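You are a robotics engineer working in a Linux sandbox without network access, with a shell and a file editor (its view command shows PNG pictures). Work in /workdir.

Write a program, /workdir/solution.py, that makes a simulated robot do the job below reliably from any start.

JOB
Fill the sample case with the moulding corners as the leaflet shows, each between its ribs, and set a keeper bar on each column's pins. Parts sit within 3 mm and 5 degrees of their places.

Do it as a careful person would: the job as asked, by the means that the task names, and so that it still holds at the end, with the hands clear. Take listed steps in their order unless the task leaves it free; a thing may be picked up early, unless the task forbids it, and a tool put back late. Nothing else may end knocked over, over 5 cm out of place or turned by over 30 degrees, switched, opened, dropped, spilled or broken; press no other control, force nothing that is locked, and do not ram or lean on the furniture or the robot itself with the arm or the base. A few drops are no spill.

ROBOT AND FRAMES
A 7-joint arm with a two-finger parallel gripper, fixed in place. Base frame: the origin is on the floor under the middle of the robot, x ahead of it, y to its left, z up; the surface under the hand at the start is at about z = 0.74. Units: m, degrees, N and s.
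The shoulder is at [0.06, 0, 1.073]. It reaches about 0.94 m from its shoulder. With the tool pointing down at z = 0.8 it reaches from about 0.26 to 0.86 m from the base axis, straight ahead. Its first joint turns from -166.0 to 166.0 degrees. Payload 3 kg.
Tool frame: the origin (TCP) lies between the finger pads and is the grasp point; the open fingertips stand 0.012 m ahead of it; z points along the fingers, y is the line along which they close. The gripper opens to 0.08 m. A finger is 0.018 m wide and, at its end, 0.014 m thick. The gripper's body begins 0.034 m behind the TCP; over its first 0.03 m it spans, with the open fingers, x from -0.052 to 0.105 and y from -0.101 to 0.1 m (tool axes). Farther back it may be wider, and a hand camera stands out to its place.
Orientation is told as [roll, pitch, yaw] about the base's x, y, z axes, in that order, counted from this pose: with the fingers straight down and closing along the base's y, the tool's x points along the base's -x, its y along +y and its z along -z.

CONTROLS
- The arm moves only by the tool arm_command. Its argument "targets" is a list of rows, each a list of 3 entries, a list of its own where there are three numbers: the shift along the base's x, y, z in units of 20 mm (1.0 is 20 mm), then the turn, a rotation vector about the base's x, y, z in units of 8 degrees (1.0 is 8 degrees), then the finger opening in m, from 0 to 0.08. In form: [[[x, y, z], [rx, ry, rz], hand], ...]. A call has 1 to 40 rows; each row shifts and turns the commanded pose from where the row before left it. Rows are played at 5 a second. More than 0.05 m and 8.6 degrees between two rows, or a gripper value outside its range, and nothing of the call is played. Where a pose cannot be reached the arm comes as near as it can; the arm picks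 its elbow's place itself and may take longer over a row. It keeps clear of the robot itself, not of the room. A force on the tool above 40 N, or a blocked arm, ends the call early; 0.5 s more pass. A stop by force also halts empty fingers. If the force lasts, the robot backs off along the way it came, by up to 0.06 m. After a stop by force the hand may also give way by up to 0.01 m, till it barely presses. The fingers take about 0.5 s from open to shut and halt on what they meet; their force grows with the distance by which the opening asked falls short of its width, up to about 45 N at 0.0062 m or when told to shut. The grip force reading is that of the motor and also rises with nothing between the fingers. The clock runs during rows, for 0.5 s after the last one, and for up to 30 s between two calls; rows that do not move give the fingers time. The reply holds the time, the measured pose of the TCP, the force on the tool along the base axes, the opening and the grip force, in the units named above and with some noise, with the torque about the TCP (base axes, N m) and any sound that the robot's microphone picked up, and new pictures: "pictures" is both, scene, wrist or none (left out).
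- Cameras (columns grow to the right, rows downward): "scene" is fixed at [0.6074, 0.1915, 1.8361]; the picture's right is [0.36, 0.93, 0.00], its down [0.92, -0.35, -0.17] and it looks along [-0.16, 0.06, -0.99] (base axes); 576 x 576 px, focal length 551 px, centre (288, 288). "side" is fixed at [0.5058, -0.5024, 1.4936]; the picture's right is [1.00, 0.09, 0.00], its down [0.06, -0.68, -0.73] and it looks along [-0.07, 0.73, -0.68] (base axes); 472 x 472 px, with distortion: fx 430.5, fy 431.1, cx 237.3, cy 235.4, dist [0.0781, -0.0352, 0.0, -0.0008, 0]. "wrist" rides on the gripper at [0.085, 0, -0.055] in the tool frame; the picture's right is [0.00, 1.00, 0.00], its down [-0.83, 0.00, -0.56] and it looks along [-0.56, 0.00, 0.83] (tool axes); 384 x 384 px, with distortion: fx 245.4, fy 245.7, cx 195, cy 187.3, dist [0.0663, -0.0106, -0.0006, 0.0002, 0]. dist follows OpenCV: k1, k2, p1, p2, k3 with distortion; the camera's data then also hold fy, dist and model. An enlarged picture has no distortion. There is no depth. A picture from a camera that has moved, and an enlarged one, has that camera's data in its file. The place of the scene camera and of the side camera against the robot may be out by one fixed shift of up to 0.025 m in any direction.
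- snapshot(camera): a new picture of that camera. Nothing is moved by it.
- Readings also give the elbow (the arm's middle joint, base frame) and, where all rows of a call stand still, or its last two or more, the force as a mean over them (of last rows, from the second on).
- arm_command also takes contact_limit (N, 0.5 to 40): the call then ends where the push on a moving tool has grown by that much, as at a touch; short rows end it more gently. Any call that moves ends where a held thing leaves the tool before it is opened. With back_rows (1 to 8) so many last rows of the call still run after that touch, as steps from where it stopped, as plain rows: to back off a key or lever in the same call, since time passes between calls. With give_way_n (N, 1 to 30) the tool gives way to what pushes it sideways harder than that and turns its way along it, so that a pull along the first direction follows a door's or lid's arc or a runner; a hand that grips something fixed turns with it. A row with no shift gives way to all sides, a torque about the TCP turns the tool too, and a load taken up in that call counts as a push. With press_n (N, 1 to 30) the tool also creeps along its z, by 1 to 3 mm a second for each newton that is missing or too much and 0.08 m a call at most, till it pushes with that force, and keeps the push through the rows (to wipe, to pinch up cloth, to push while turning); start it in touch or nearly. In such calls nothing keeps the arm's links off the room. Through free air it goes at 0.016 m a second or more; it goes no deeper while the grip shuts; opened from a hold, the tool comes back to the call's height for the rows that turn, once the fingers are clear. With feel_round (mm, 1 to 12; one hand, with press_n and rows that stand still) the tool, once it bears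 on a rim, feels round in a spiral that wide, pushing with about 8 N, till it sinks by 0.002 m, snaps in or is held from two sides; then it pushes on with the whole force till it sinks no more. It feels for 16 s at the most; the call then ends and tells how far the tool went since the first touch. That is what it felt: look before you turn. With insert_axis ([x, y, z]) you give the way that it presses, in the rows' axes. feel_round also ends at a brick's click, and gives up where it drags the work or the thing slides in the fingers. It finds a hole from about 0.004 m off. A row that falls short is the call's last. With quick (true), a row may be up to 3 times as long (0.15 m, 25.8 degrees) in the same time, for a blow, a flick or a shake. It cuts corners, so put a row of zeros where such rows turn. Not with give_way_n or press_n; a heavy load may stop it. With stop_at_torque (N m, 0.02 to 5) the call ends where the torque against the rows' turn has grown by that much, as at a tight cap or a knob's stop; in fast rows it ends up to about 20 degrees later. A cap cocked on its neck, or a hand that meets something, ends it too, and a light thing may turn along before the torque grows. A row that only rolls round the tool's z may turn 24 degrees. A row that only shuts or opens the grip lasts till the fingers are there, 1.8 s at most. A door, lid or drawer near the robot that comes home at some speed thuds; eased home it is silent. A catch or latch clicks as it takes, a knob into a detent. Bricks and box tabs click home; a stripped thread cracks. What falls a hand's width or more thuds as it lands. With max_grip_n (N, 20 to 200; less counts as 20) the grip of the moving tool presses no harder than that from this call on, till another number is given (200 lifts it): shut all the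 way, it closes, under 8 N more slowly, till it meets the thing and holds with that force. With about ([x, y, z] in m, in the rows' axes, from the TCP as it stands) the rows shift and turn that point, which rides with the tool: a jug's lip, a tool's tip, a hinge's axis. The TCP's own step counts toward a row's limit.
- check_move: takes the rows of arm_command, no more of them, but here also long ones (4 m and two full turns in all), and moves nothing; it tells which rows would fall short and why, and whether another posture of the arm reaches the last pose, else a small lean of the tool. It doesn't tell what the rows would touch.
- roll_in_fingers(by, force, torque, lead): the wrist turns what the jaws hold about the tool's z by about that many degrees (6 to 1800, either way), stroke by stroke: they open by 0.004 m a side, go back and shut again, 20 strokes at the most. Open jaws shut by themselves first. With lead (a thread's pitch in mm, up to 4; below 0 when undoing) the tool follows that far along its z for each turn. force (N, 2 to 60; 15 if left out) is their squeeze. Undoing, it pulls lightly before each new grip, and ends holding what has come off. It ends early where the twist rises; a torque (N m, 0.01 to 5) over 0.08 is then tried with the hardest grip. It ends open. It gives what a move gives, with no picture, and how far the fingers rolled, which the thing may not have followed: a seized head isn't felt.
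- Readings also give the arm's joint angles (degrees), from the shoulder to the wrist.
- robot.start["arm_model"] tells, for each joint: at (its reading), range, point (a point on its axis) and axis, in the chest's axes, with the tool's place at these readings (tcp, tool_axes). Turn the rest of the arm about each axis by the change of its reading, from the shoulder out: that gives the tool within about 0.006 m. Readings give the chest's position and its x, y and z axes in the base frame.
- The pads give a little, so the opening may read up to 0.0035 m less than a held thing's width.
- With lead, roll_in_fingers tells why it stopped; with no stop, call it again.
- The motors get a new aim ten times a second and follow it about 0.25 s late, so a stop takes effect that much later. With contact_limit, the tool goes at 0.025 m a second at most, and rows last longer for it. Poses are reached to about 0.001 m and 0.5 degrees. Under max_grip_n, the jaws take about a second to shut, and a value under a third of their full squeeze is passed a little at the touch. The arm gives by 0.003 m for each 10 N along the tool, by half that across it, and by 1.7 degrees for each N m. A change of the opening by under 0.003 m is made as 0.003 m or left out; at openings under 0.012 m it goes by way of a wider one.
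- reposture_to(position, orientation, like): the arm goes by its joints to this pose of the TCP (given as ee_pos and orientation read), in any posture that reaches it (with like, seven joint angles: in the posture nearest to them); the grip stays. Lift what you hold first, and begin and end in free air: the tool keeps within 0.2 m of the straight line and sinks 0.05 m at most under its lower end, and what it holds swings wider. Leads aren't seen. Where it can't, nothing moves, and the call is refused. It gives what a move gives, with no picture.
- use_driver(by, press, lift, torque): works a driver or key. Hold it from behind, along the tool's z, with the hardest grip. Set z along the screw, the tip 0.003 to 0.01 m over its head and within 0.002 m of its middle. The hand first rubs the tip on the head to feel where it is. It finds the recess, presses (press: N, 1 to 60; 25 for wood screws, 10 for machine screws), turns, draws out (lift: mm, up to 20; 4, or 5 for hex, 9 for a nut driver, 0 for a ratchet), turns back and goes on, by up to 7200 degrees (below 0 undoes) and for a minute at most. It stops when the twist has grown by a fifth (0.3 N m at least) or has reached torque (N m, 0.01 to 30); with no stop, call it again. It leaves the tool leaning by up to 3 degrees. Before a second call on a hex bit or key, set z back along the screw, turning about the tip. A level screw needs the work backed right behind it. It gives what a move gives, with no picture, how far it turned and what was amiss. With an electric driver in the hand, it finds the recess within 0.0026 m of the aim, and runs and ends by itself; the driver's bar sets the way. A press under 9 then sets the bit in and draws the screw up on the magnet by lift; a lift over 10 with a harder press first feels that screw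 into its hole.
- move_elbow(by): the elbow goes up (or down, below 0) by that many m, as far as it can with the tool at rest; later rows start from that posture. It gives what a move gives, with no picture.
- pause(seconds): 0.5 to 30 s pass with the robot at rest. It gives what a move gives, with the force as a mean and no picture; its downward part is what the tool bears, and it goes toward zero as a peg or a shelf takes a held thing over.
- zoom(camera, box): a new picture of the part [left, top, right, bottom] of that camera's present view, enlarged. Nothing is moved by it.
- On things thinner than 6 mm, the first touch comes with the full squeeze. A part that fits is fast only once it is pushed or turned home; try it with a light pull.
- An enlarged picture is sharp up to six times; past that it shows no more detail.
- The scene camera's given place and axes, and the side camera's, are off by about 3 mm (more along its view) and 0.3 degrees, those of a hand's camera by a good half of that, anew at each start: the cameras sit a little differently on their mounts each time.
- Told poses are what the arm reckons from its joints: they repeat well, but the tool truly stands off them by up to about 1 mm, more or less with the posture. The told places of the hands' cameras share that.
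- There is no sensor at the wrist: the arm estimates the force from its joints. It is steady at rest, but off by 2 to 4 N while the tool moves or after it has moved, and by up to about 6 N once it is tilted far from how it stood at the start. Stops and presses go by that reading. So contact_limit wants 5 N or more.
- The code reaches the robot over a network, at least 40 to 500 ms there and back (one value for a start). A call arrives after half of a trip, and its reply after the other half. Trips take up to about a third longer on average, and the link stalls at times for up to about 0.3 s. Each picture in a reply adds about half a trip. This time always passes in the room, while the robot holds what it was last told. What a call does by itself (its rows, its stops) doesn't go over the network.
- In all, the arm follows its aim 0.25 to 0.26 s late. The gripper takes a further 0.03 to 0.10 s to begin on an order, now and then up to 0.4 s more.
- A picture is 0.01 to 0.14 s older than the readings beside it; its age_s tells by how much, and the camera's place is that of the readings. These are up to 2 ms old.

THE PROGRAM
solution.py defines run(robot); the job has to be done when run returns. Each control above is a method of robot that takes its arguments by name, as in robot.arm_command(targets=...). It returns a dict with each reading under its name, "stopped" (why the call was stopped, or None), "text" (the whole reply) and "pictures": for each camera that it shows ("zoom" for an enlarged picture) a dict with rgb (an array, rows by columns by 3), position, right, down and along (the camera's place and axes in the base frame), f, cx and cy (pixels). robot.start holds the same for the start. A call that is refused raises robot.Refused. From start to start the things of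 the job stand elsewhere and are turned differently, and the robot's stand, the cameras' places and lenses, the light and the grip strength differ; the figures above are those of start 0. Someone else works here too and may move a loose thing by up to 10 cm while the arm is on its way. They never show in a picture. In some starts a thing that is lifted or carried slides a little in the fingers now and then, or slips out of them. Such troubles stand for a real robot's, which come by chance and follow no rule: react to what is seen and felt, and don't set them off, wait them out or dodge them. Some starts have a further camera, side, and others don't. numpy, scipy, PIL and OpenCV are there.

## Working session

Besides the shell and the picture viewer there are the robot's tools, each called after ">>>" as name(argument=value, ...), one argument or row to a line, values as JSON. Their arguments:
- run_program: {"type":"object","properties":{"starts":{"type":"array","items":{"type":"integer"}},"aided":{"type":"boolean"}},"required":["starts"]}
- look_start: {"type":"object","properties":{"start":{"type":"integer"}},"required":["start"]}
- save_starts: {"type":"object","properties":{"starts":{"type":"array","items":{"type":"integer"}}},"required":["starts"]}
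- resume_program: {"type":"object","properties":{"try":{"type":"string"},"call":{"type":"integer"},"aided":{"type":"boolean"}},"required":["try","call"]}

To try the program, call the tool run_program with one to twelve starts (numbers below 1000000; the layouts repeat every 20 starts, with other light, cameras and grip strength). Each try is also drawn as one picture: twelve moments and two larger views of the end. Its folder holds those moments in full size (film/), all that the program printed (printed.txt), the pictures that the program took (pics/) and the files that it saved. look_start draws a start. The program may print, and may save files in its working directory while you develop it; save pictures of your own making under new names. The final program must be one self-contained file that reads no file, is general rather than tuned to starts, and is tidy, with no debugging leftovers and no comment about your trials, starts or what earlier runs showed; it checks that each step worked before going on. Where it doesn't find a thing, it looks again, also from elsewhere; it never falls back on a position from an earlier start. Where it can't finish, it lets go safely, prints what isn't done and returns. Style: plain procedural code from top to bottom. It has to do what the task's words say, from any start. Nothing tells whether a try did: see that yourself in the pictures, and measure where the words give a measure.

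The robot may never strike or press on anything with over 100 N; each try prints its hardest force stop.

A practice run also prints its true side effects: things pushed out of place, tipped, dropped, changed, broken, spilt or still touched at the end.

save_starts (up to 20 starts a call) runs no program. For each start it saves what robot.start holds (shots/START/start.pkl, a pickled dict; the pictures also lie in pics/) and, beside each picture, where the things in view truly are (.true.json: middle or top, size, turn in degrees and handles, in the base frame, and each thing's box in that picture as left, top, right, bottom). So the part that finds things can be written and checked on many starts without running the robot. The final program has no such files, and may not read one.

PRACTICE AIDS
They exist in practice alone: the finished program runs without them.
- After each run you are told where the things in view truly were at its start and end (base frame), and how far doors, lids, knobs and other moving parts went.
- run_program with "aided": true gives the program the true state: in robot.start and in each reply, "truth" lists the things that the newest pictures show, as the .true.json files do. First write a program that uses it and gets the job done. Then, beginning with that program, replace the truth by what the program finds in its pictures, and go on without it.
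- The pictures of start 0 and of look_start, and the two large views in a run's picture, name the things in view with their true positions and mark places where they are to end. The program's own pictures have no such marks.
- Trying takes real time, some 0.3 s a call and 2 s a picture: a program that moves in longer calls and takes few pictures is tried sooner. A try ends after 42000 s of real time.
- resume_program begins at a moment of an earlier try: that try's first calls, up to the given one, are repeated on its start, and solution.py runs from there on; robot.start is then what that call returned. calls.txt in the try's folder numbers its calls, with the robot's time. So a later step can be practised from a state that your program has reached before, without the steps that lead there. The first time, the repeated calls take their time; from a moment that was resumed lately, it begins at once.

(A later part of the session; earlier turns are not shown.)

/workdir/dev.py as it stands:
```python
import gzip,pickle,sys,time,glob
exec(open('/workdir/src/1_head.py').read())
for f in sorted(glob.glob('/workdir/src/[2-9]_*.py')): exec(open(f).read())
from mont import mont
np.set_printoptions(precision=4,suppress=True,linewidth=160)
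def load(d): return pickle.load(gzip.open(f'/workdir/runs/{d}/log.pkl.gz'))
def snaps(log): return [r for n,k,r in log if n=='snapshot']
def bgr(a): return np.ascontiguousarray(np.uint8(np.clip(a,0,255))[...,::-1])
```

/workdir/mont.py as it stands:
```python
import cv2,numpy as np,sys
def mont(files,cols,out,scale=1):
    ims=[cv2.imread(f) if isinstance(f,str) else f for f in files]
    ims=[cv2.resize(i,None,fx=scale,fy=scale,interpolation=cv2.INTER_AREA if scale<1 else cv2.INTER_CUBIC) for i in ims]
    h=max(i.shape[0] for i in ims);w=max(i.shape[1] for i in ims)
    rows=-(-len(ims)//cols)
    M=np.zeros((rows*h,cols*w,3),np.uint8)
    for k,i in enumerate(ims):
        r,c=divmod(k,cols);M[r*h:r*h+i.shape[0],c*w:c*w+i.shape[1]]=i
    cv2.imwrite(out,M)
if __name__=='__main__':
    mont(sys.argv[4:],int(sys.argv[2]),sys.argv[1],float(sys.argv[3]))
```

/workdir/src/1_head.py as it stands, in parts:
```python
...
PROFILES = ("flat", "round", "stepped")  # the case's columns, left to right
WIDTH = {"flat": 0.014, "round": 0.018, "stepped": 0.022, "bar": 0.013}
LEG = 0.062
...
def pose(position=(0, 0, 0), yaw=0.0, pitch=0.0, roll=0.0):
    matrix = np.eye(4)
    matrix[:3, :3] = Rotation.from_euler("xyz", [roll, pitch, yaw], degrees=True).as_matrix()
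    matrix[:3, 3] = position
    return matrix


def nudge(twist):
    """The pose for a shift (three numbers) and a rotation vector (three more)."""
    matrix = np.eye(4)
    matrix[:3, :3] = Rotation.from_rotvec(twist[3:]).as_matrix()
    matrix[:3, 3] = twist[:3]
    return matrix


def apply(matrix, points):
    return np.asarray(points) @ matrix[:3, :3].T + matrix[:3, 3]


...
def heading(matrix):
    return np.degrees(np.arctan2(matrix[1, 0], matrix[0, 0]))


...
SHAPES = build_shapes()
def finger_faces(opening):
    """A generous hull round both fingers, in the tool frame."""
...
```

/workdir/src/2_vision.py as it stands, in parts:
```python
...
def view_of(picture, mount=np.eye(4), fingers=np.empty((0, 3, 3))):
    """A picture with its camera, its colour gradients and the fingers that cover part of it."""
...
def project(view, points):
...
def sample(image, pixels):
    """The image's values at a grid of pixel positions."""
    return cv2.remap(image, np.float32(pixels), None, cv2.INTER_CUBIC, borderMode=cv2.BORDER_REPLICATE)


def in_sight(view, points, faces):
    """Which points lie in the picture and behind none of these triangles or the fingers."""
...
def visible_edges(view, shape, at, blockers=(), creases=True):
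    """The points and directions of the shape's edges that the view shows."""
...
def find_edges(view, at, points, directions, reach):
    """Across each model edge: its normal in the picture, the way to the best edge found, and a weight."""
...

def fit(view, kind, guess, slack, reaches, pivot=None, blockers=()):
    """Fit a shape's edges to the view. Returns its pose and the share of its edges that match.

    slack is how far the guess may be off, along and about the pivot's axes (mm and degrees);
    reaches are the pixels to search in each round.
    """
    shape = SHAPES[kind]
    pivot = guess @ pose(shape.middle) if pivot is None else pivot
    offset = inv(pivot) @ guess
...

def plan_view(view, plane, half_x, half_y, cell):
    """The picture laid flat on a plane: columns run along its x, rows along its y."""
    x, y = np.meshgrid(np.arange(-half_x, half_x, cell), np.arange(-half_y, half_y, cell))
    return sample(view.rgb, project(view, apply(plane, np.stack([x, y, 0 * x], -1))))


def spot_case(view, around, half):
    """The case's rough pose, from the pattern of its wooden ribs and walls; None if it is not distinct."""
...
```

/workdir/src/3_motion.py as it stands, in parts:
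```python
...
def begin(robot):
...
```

View /workdir/v/c4.png

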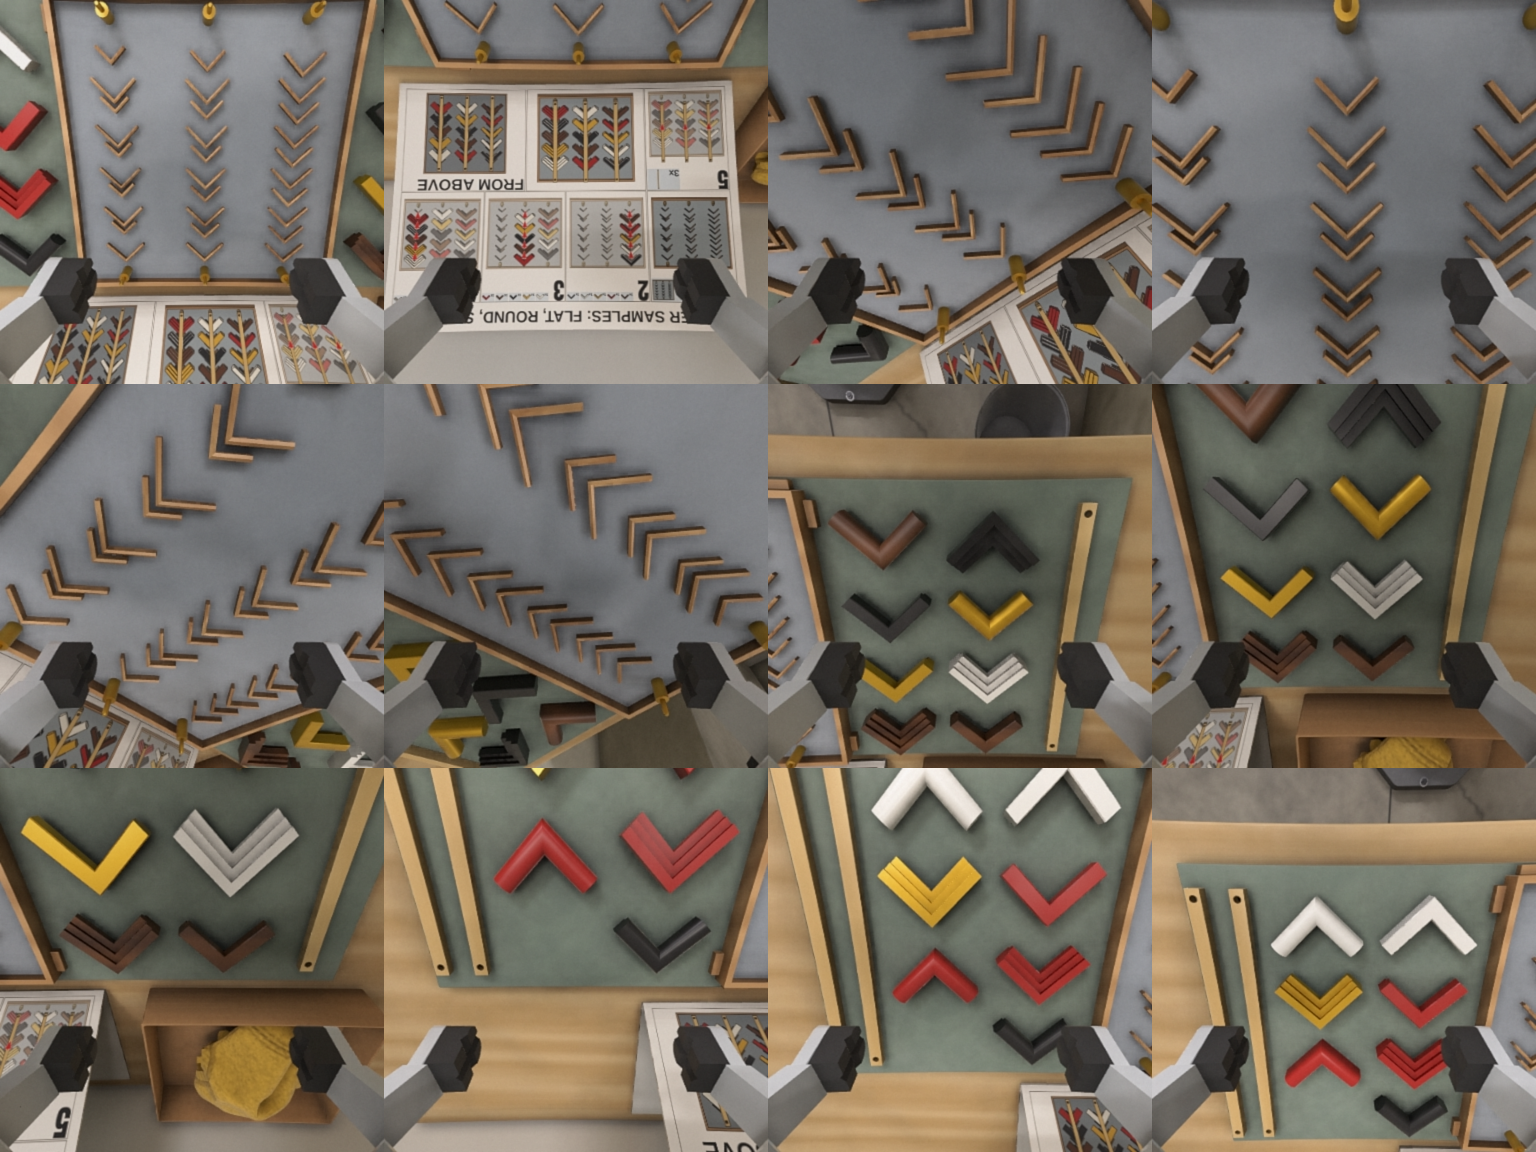

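View /workdir/v/c8.png

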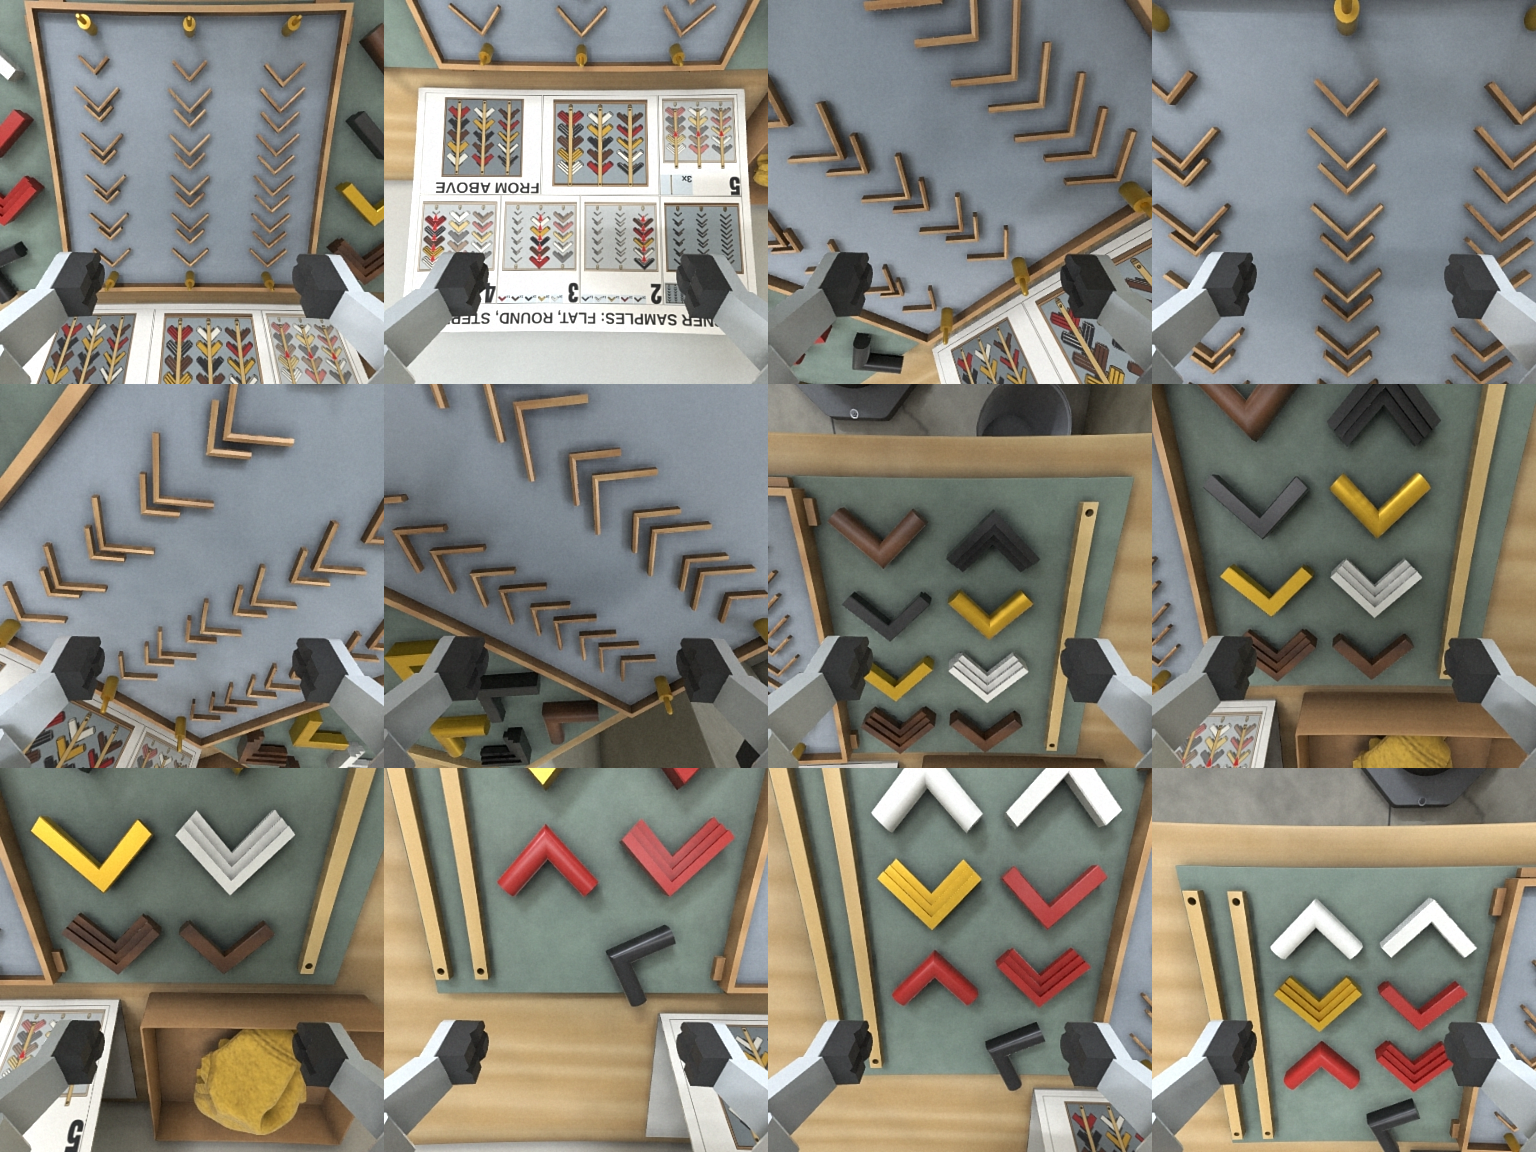

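```bash
cd /workdir && python - <<'EOF'
from dev import *
ims=[]
for s in (1,12,13,14):
    S=snaps(load(f'007_start{s}'))
    ims+=[bgr(S[k]['pictures']['wrist']['rgb']) for k in (1,6,9,11)]
mont(ims,4,f'v/c.png')
EOF
```

```text
(no output)
```

View /workdir/v/c.png

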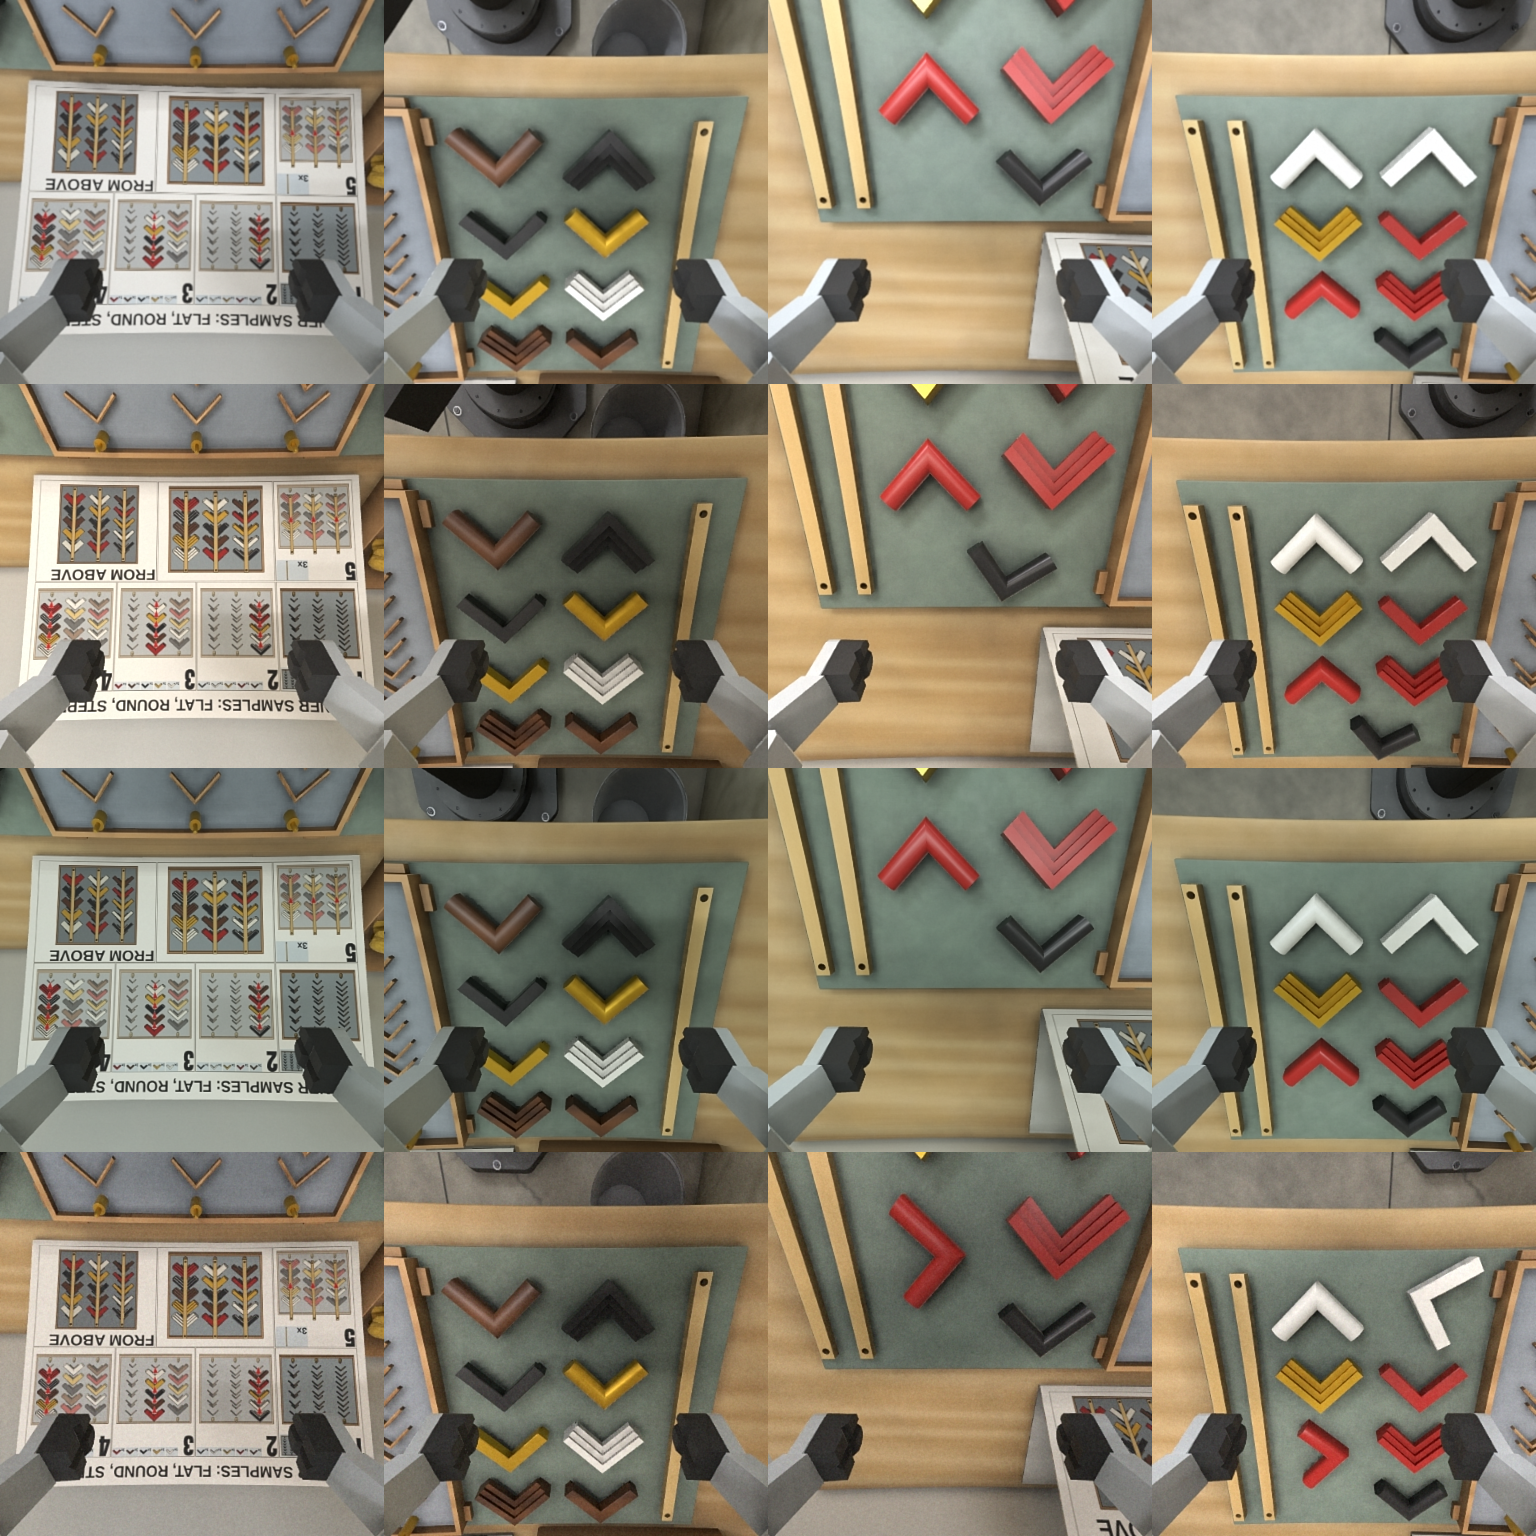

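```bash
cd /workdir && python - <<'EOF'
import re
s=open('src/2_vision.py').read()
a=s.index('def fit(view'); b=s.index('def plan_view')
new='''def fit(views, kind, guess, slack, reaches, pivot=None, blockers=()):
    """Fit a shape's edges to the views. Returns its pose and the share of its edges that match.

    slack is how far the guess may be off, along and about the pivot's axes (mm and degrees);
    reaches are the pixels to search in each round; blockers are meshes that may hide the shape.
    """
    shape = SHAPES[kind]
    pivot = guess @ pose(shape.middle) if pivot is None else pivot
    offset = inv(pivot) @ guess
    scale = np.r_[np.array(slack[:3]) / 1000, np.radians(slack[3:])]
    change, at = np.zeros(6), guess
    for turn, reach in enumerate(reaches):
        if turn % 2 == 0:
            edges = [(view, *visible_edges(view, shape, at, blockers, creases=kind != "case")) for view in views]
            edges = [(view, points, directions) for view, points, directions in edges if len(points) >= 40]
            if not edges:
                return guess, 0.0
        varied = [pivot @ nudge((change + 1e-3 * axis) * scale) @ offset for axis in np.eye(6)]
        rows = []
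        for view, points, directions in edges:
            normals, gaps, weights = find_edges(view, at, points, directions, reach)
            shifts = project(view, [apply(other, points) for other in varied]) - project(view, apply(at, points))
            rows.append(np.c_[(shifts * normals).sum(2).T / 1e-3, gaps, weights])
        rows = np.concatenate(rows)
        slopes, gaps, weights, step = rows[:, :6], rows[:, 6], rows[:, 7], np.zeros(6)
        for spread in np.linspace(reach, reach / 3, 6):
            weighted = slopes.T * weights / (1 + ((gaps - slopes @ step) / spread) ** 2) ** 2 / reach ** 2
            step = np.linalg.solve(weighted @ slopes + np.eye(6), weighted @ gaps - change)
        change += step
        at = pivot @ nudge(change * scale) @ offset
    gaps, weights = np.concatenate([find_edges(view, at, *edge, 2)[1:] for view, *edge in edges], 1)
    return at, float(np.mean(np.sqrt(weights) * np.exp(-(gaps / 1.2) ** 2)))


'''
open('src/2_vision.py','w').write(s[:a]+new+s[b:])
EOF
cat > t.py <<'EOF'
from dev import *
class Fake:
    def __init__(s,start): s.start=start
def calibrate(job, views):
    targets=[]
    for view in views:
        at,score=fit([view],"case",job.case,(4,4,4,1,1,1),(6,5,4,3,2,2,1.5,1.5))
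        print(round(score,2),end=' ')
        if score>0.5:
            points=visible_edges(view,SHAPES["case"],at)[0][::10]
            targets.append((view,points,project(view,apply(at,points))))
    scale=np.array([.002]*3+[.004]*3+[.01]*3+[.002,.002,.02])
    def errors(x):
        mount,case=nudge((x*scale)[:6]),level@nudge((x*scale)[6:])
        return np.concatenate([x]+[((project(view,apply(view.camera@inv(mount)@inv(view.camera)@case,p))-px)*4/np.sqrt(len(p))).ravel() for view,p,px in targets])
    level=pose(job.case[:3,3],heading(job.case))
    r=least_squares(errors,np.zeros(12)); x=r.x*scale
    job.mount,job.case=nudge(x[:6]),level@nudge(x[6:])
    print('\n mount',x[:3]*1000,np.degrees(x[3:6]),'case',job.case[:3,3],heading(job.case),np.degrees(x[9:11]),'rms',np.sqrt((r.fun[12:]**2).sum()/16/len(targets)))
def mk(job,r):
    v=view_of(r['pictures']['wrist'],job.mount); v.tool=v.camera@inv(job.lens@job.mount); v.fingers=apply(v.tool,finger_faces(0.08)); return v
out={}
for s in (4,8,1,12,13,14):
    L=load(f'007_start{s}'); S=snaps(L); job=begin(Fake(L[0][2]))
    job.case=spot_case(view_of(L[0][2]["pictures"]["scene"]), (0.3, 0, 0.765), 0.9)
    v=mk(job,S[0]); c=spot_case(v, job.case[:3, 3] + (0, 0, .004), 0.32)
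    job.case,sc=fit([v], "case", c, (5, 5, 10, 1, 1, 2), (5, 4, 3, 2, 2, 1.5))
    print(s,job.case[:3,3],'lens',job.lens[:3,3]); t=time.time()
    calibrate(job,[mk(job,S[k]) for k in (0,2,3,4,5)]); print(time.time()-t)
    for k in (0,2,3,4,5):
        v=mk(job,S[k]); at,sc=fit([v],"case",job.case,(2,2,2,.01,.01,.3),(3,2,1.5,1.5))
        d=inv(job.case)@at; print('   ',k,(d[:3,3]*1000).round(2),round(heading(d),2),round(sc,2))
    out[s]=(job.mount,job.case,job.lens)
pickle.dump(out,open('cal.pkl','wb'))
EOF
python t.py
```

```text
4 [0.4147 0.4842 0.7637] lens [ 0.0861 -0.0005 -0.0544]
0.88 0.88 0.86 0.88 0.9 
 mount [0.482  1.294  1.6207] [-0.0197  0.0813 -0.0975] case [0.4154 0.486  0.7626] 45.03960868702248 [0.0069 0.0044] rms 0.1607671857499102
0.47062039375305176
    0 [-0.03 -0.01 -0.09] -0.02 0.88
    2 [-0.02 -0.01 -0.17] -0.01 0.88
    3 [ 0.04 -0.   -0.06] -0.01 0.86
    4 [-0.    0.03  0.22] 0.0 0.88
    5 [ 0.03 -0.09  0.06] 0.0 0.9
8 [0.3768 0.4494 0.7609] lens [ 0.0862 -0.0003 -0.0545]
0.89 0.87 0.86 0.88 0.89 
 mount [-1.6229  1.7183  0.321 ] [-0.1713 -0.0031 -0.381 ] case [0.3799 0.4501 0.7614] 44.98871685767129 [-0.0045  0.0221] rms 0.2164680611008821
0.558403491973877
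    0 [-0.06 -0.02 -0.18] -0.03 0.89
    2 [ 0.1   0.12 -0.  ] -0.01 0.87
    3 [-0.01 -0.17  0.18] -0.03 0.86
    4 [-0.02  0.06 -0.16] -0.01 0.88
    5 [-0.03  0.06  0.  ] -0.0 0.89
1 [0.38   0.3096 0.7605] lens [ 0.086  -0.0001 -0.0544]
0.88 0.86 0.87 0.88 0.9 
 mount [-0.101  -0.6849 -1.3307] [-0.087  -0.0676 -0.0201] case [0.3799 0.3088 0.7615] 44.9697842337012 [-0.0233  0.009 ] rms 0.1280994034467449
0.5099930763244629
    0 [0.09 0.02 0.18] -0.01 0.88
    2 [ 0.03 -0.02 -0.04] -0.0 0.86
    3 [-0.05 -0.06  0.08] -0.02 0.87
    4 [ 0.    0.11 -0.08] 0.0 0.87
    5 [ 0.02  0.   -0.05] 0.02 0.89
12 [0.4158 0.2741 0.7588] lens [ 0.0858  0.0001 -0.0543]
0.89 0.86 0.85 0.87 0.88 
 mount [-0.634   0.1175 -2.3639] [ 0.0226  0.082  -0.0365] case [0.4154 0.2737 0.7613] 44.935844073601615 [-0.0427 -0.0367] rms 0.19322704136072982
0.6009893417358398
    0 [ 0.08 -0.11 -0.2 ] -0.02 0.88
    2 [-0.06  0.02  0.15] -0.0 0.86
    3 [-0.08  0.09  0.13] -0.01 0.86
    4 [ 0.15  0.06 -0.09] 0.01 0.87
    5 [-0.07  0.   -0.2 ] 0.01 0.88
13 [0.437  0.002  0.7625] lens [ 0.0859 -0.0002 -0.0541]
0.89 0.9 0.89 0.9 0.69 
 mount [-0.1816  0.3939  0.6536] [ 0.0923 -0.3809  0.2727] case [0.4369 0.0005 0.7615] -0.05662985031211783 [0.0081 0.0386] rms 1.1767958794869884
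0.5437355041503906
    0 [ 0.16 -0.56  0.37] -0.13 0.89
    2 [0.49 0.19 0.02] -0.06 0.91
    3 [-0.08 -0.33  0.39] -0.12 0.89
    4 [-0.83 -0.27  0.16] -0.16 0.89
    5 [-0.29 -1.31  0.31] -0.14 0.94
14 [ 0.6359 -0.0514  0.7647] lens [ 0.086  -0.0003 -0.0543]
0.89 0.89 0.88 0.89 0.91 
 mount [1.148  0.152  2.2907] [-0.0424  0.1755 -0.0125] case [ 0.6368 -0.0493  0.7626] 0.022763988931261667 [-0.0149  0.0247] rms 0.1557817317685783
0.5739514827728271
    0 [-0.01 -0.01 -0.11] 0.02 0.89
    2 [-0.11  0.02  0.09] 0.0 0.89
    3 [ 0.06  0.09 -0.07] -0.01 0.88
    4 [ 0.11 -0.06 -0.06] 0.0 0.88
    5 [-0.03 -0.07  0.1 ] -0.02 0.91
```

```bash
cd /workdir && cat > t2.py <<'EOF'
exec(open('t.py').read().split('out={}')[0])
s=13
L=load(f'007_start{s}'); S=snaps(L); job=begin(Fake(L[0][2]))
job.case=spot_case(view_of(L[0][2]["pictures"]["scene"]), (0.3, 0, 0.765), 0.9)
v=mk(job,S[0]); c=spot_case(v, job.case[:3, 3] + (0, 0, .004), 0.32)
job.case,sc=fit([v], "case", c, (5, 5, 10, 1, 1, 2), (5, 4, 3, 2, 2, 1.5))
calibrate(job,[mk(job,S[k]) for k in (0,2,3,4)])
for k in (0,2,3,4,5):
    v=mk(job,S[k]); at,sc=fit([v],"case",job.case,(2,2,2,.01,.01,.3),(3,2,1.5,1.5))
    d=inv(job.case)@at; print('   ',k,(d[:3,3]*1000).round(2),round(heading(d),2),round(sc,2))
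EOF
python t2.py
```

```text
0.89 0.9 0.89 0.9 
 mount [-2.187   0.1232  1.3727] [ 0.1245 -0.1158 -0.1247] case [ 0.4367 -0.0006  0.7609] 0.28975033903711506 [0.0167 0.0763] rms 0.2016764020538368
    0 [ 0.14 -0.11  0.16] -0.03 0.89
    2 [ 0.08 -0.08 -0.16] 0.06 0.91
    3 [-0.04 -0.06  0.19] -0.04 0.89
    4 [-0.04  0.08 -0.06] -0.03 0.89
    5 [1.22 0.63 0.05] 0.0 0.94
```

```bash
cd /workdir && python - <<'EOF'
from dev import *
L=load('007_start13')
for n,k,r in L:
    if n=='arm_command': print(len(k['targets']),r['time'],r['ee_pos'],r['orientation'],r['joint angles'],r['elbow'],r['force'])
print(L[1][2]['text'])
print(L[0][2]['arm_model']['range'])
EOF
```

```text
11 4.0 [0.4377, 0.0057, 0.9715] [0.1, 20.0, 0.0] [24.7, -10.4, -23.8, 142.6, -3.6, 67.0, 4.1] [0.0899, -0.0229, 1.397] [-0.2, -1.2, 0.0]
7 6.7 [0.5465, 0.0025, 1.018] [-0.2, -20.2, 0.1] [24.3, -14.9, -25.3, 149.1, -14.4, 24.8, 10.6] [0.066, -0.036, 1.398] [-2.1, -0.2, -0.6]
9 9.2 [0.4902, 0.0396, 0.8483] [0.3, -0.1, -49.7] [21.5, 6.9, -15.4, 150.6, 5.0, 22.5, 51.3] [0.1771, 0.023, 1.3769] [0.1, 0.5, -0.5]
9 11.7 [0.4092, 0.002, 0.8374] [-0.3, 20.2, 0.2] [14.2, 5.0, -13.4, 151.6, 1.5, 43.8, -0.9] [0.169, 0.0079, 1.3809] [0.3, 0.2, -1.4]
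9 14.2 [0.431, -0.0561, 0.8484] [0.0, 0.0, 50.2] [8.9, -0.3, -17.5, 160.7, -0.2, 19.6, -58.6] [0.1398, -0.0128, 1.389] [-0.2, 0.3, -1.5]
13 17.5 [0.4444, 0.0443, 0.8484] [0.2, 0.0, 130.1] [15.6, 1.2, -8.9, 158.5, 0.2, 20.5, -123.6] [0.1478, 0.011, 1.387] [-0.3, -0.4, -1.1]
20 22.2 [0.3365, 0.3032, 0.9154] [-0.2, 14.7, 0.1] [28.5, -2.9, 16.1, 146.0, 14.6, 48.5, 33.5] [0.1049, 0.0501, 1.393] [0.2, 0.0, -0.4]
4 23.9 [0.4455, 0.3021, 0.9147] [0.1, 15.3, 0.3] [23.9, 9.9, 11.7, 129.4, 8.5, 53.7, 29.6] [0.1761, 0.0693, 1.3701] [-0.3, -0.8, -0.4]
4 25.4 [0.5564, 0.3021, 0.9157] [0.0, 15.3, 0.3] [25.3, 23.5, 4.3, 108.2, 6.5, 61.9, 25.5] [0.239, 0.0923, 1.3301] [-1.5, -0.7, -0.5]
16 29.3 [0.5571, -0.2971, 0.9131] [0.1, 14.7, -0.1] [-12.5, 24.2, -17.9, 109.2, 0.1, 60.5, -29.7] [0.251, -0.0682, 1.3289] [-0.3, -0.1, -1.2]
4 30.8 [0.4475, -0.2977, 0.913] [0.1, 14.8, 0.0] [-13.7, 10.3, -21.6, 130.0, -5.9, 52.8, -31.3] [0.1812, -0.0609, 1.37] [0.0, 0.0, -0.3]
4 32.3 [0.3373, -0.2975, 0.9125] [0.1, 14.8, 0.5] [-17.6, -3.2, -26.3, 146.7, -15.8, 48.1, -32.5] [0.1019, -0.0519, 1.393] [0.5, -0.5, -0.8]
time: 4.0
ee_pos: [0.4377, 0.0057, 0.9715]
orientation: [0.1, 20.0, 0.0]
force: [-0.2, -1.2, 0.0]
moment: [0.12, 0.0, 0.12]
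gripper_width: 0.0799
grip_force: 0.0
joint angles: [24.7, -10.4, -23.8, 142.6, -3.6, 67.0, 4.1]
elbow: [0.0899, -0.0229, 1.397]
joints allow a turn about the tool's z of: [110.0, -260.0]
chest position: [0.0001, -0.0001, 1.0729]
chest axes: [[1.0, -0.0001, 0.0], [0.0001, 1.0, 0.0], [0.0, 0.0, 1.0]]
[[-164.0, 164.0], [-99.0, 99.0], [-164.0, 164.0], [6.0, 174.0], [-164.0, 164.0], [-33.0, 179.0], [-209.0, 119.0]]
```

```bash
cd /workdir && cat >> t2.py <<'EOF'
m0=job.mount
calibrate(job,[mk(job,S[k]) for k in (0,2,3,4,5)]); job.mount=m0@job.mount; print(job.mount[:3,3])
for k in (0,2,3,4,5):
    v=mk(job,S[k]); at,sc=fit([v],"case",job.case,(2,2,2,.01,.01,.3),(3,2,1.5,1.5))
    d=inv(job.case)@at; print('   ',k,(d[:3,3]*1000).round(2),round(heading(d),2),round(sc,2))
mont([bgr(S[k]['pictures']['wrist']['rgb']) for k in (0,2,3,4,5)],3,'v/c.png')
EOF
python t2.py
```

```text
0.89 0.9 0.89 0.9 
 mount [-2.187   0.1232  1.3727] [ 0.1245 -0.1158 -0.1247] case [ 0.4367 -0.0006  0.7609] 0.28975033903711506 [0.0167 0.0763] rms 0.2016764020538368
    0 [ 0.14 -0.11  0.16] -0.03 0.89
    2 [ 0.08 -0.08 -0.16] 0.06 0.91
    3 [-0.04 -0.06  0.19] -0.04 0.89
    4 [-0.04  0.08 -0.06] -0.03 0.89
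    5 [1.22 0.63 0.05] 0.0 0.94
0.89 0.91 0.89 0.9 0.94 
 mount [0.756  0.2206 0.0666] [-0.0131 -0.088   0.2237] case [ 0.437  -0.0002  0.761 ] 0.03229281911747091 [0.021  0.0615] rms 0.3699557841422274
[-0.0014  0.0003  0.0014]
    0 [ 0.14 -0.2   0.09] -0.01 0.89
    2 [ 0.22 -0.12 -0.16] 0.08 0.9
    3 [-0.06 -0.2   0.13] -0.02 0.89
    4 [-0.35  0.19 -0.02] -0.02 0.89
    5 [0.15 0.07 0.1 ] 0.01 0.94
```

```bash
cd /workdir && cat >> dev.py <<'EOF'
class Fake:
    def __init__(s,start): s.start=start
def mk(job,r,width=0.08):
    v=view_of(r['pictures']['wrist'],job.mount); v.tool=v.camera@inv(job.lens@job.mount); v.fingers=apply(v.tool,finger_faces(width)); return v
def true_things(truth):
    out=[]
    for t in truth:
        n=t['name'].split()
        if n[0] in PROFILES:
            d=(LEG+WIDTH[n[0]])/4
            out.append(SimpleNamespace(kind=n[0],colour=n[1],at=pose((*t['centre'][:2],t['foot_top_z'][0]),t['yaw']+225)@pose((-d,-d,0))))
        elif 'bar' in n:
            out.append(SimpleNamespace(kind='bar',colour='wood',at=pose((*t['centre'][:2],t['foot_top_z'][0]),t['yaw'])))
    return out
def draw(img,view,kind,at,col=(0,255,0),k=1,blockers=()):
    p,_=visible_edges(view,SHAPES[kind],at,blockers,creases=kind!='case')
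    for x,y in (project(view,apply(at,p))+.5)*k-.5: img[int(round(y)),int(round(x))]=col
EOF
cat > t2.py <<'EOF'
from dev import *
cal=pickle.load(open('cal.pkl','rb'))
cal[13]=(nudge(np.r_[-.0014,.0003,.0014,np.radians([.11,-.2,.1])]),pose((.437,-.0002,.761),.03),cal[13][2]); pickle.dump(cal,open('cal.pkl','wb'))
rec=[]
for s in (4,8,1,12,13,14):
    S=snaps(load(f'007_start{s}')); job=SimpleNamespace(); job.mount,job.case,job.lens=cal[s]
    felt=np.median(plan_view(mk(job,S[0]),job.case,.12,.13,.004).reshape(-1,3),0)
    felts=[np.median(plan_view(mk(job,S[k]),job.case,.05,.05,.004).reshape(-1,3),0).round() for k in (0,2,3,4,5)]
    print(s,'felt',felts)
    for k in range(6,12):
        v=mk(job,S[k]); T=true_things(S[k]['truth'])
        for t in T:
            if t.kind=='bar': continue
            if not in_sight(v,apply(t.at,SHAPES[t.kind].points),[]).all(): continue
            sc={};ats={}
            t0=time.time()
            for p in PROFILES:
                o=(WIDTH[t.kind]-WIDTH[p])/2
                ats[p],sc[p]=fit([v],p,t.at@pose((o,o,0)),(3,3,.7,.5,.5,4),(3,3,2,2,1.5,1.5))
            dt=time.time()-t0
            w=WIDTH[t.kind]; pts=np.array([[(u,vv*w,.014),(vv*w,u,.014)] for u in np.linspace(.02,.055,8) for vv in (.3,.5,.7)])
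            col=np.median(sample(v.rgb,project(v,apply(ats[t.kind],pts))).reshape(-1,3),0)
            e=inv(t.at)@ats[t.kind]
            rec.append((s,k,t.kind,t.colour,sc,col,felt,apply(e,SHAPES[t.kind].middle)-SHAPES[t.kind].middle,heading(e)))
print(dt/3)
pickle.dump(rec,open('rec.pkl','wb'))
for c in ('black','white','gold','red','brown'):
  for p in PROFILES:
    R=[r for r in rec if r[2]==p and r[3]==c]
    if not R: continue
    own=np.array([r[4][p] for r in R]); marg=np.array([r[4][p]-max(x for q,x in r[4].items() if q!=p) for r in R])
    print(c,p,len(R),'own',own.min().round(2),own.mean().round(2),'margin',marg.min().round(2),marg.mean().round(2),'err',(np.abs([r[7] for r in R]).max(0)*1000).round(1),np.abs([r[8] for r in R]).max().round(1))
EOF
python t2.py
```

```text
4 felt [array([128., 129., 132.], dtype=float32), array([109., 110., 112.], dtype=float32), array([102., 101., 102.], dtype=float32), array([120., 120., 121.], dtype=float32), array([113., 114., 116.], dtype=float32)]
8 felt [array([139., 148., 155.], dtype=float32), array([130., 139., 146.], dtype=float32), array([126., 133., 140.], dtype=float32), array([137., 145., 153.], dtype=float32), array([125., 133., 140.], dtype=float32)]
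1 felt [array([160., 167., 174.], dtype=float32), array([148., 155., 162.], dtype=float32), array([158., 165., 169.], dtype=float32), array([159., 166., 173.], dtype=float32), array([159., 166., 174.], dtype=float32)]
12 felt [array([146., 148., 149.], dtype=float32), array([134., 135., 135.], dtype=float32), array([116., 116., 116.], dtype=float32), array([131., 132., 131.], dtype=float32), array([135., 137., 137.], dtype=float32)]
13 felt [array([120., 131., 130.], dtype=float32), array([110., 119., 119.], dtype=float32), array([ 97., 104., 104.], dtype=float32), array([128., 138., 139.], dtype=float32), array([131., 142., 142.], dtype=float32)]
14 felt [array([125., 127., 128.], dtype=float32), array([108., 110., 112.], dtype=float32), array([107., 108., 109.], dtype=float32), array([134., 135., 137.], dtype=float32), array([133., 134., 135.], dtype=float32)]
0.013680775960286459
black flat 12 own 0.66 0.75 margin -0.03 0.11 err [1.3 1.1 0.3] 0.5
black round 13 own 0.76 0.83 margin 0.02 0.13 err [1.3 1.5 0.5] 0.5
black stepped 6 own 0.74 0.8 margin 0.11 0.28 err [0.8 0.8 0.2] 0.2
white flat 6 own 0.79 0.87 margin 0.06 0.14 err [0.4 1.  0.2] 0.6
white round 6 own 0.94 0.96 margin 0.33 0.39 err [0.5 1.  0.2] 0.2
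white stepped 18 own 0.73 0.83 margin 0.11 0.23 err [0.7 0.9 0.5] 0.3
gold flat 12 own 0.54 0.7 margin -0.13 0.06 err [0.6 1.  0.5] 0.5
gold round 12 own 0.64 0.72 margin 0.09 0.16 err [1.2 0.8 0.4] 0.1
gold stepped 12 own 0.71 0.76 margin 0.12 0.23 err [0.9 1.1 0.3] 0.3
red flat 12 own 0.68 0.73 margin 0.04 0.15 err [0.5 1.2 0.4] 0.5
red round 18 own 0.8 0.89 margin 0.27 0.36 err [0.9 0.7 0.4] 0.5
brown flat 18 own 0.74 0.78 margin -0.02 0.15 err [1.1 1.  0.5] 0.4
brown round 6 own 0.83 0.86 margin 0.07 0.15 err [0.6 0.4 0.4] 0.1
brown stepped 12 own 0.84 0.88 margin 0.2 0.27 err [1.3 0.6 0.4] 0.2
```

```bash
cd /workdir && cat >> dev.py <<'EOF'
def crop(view,kind,at,ats=(),k=5,half=55,blockers=()):
    img=cv2.resize(bgr(view.rgb),None,fx=k,fy=k,interpolation=cv2.INTER_CUBIC)
    for kk,a,col in ats:
        p,_=visible_edges(view,SHAPES[kk],a,blockers,creases=kk!='case')
        for x,y in (project(view,apply(a,p))+.5)*k-.5: cv2.circle(img,(int(round(x)),int(round(y))),1,col,-1)
    c=(project(view,apply(at,SHAPES[kind].middle))*k)
    return cv2.getRectSubPix(img,(2*half*k,2*half*k),tuple(map(float,c.round()+.5)))
EOF
cat > t3.py <<'EOF'
from dev import *
cal=pickle.load(open('cal.pkl','rb')); rec=pickle.load(open('rec.pkl','rb'))
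rec.sort(key=lambda r:r[4][r[2]]-max(x for q,x in r[4].items() if q!=r[2]))
ims=[];seen=set()
for r in rec:
    if r[2:4] in seen: continue
    seen.add(r[2:4])
    if len(seen)>6: break
    s,k=r[:2]; print(r[:5])
    S=snaps(load(f'007_start{s}')); job=SimpleNamespace(); job.mount,job.case,job.lens=cal[s]; v=mk(job,S[k])
    t=[t for t in true_things(S[k]['truth']) if (t.kind,t.colour)==r[2:4]][0]
    for p in (t.kind,max((x,q) for q,x in r[4].items() if q!=t.kind)[1]):
        o=(WIDTH[t.kind]-WIDTH[p])/2
        a,sc=fit([v],p,t.at@pose((o,o,0)),(3,3,.7,.5,.5,4),(3,3,2,2,1.5,1.5))
        ims.append(crop(v,t.kind,t.at,[(p,a,(0,255,0) if p==t.kind else (255,0,255))],k=4,half=58))
mont(ims,4,'v/c.png')
EOF
python t3.py
```

```text
(12, 8, 'flat', 'gold', {'flat': 0.5741967048646635, 'round': 0.7020838462181629, 'stepped': 0.36475795729291166})
(13, 7, 'flat', 'black', {'flat': 0.658261714948836, 'round': 0.6873393011727095, 'stepped': 0.4165789627863415})
(13, 8, 'flat', 'brown', {'flat': 0.7599313525922087, 'round': 0.7781118132577692, 'stepped': 0.28550011375737705})
(12, 9, 'round', 'black', {'flat': 0.7360210634501444, 'round': 0.7597411455685358, 'stepped': 0.4031143519279796})
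(13, 10, 'flat', 'red', {'flat': 0.6840826143042665, 'round': 0.645771481264443, 'stepped': 0.3393380392620971})
(8, 11, 'flat', 'white', {'flat': 0.8900119006500536, 'round': 0.8321558014799966, 'stepped': 0.3537368038472797})
```

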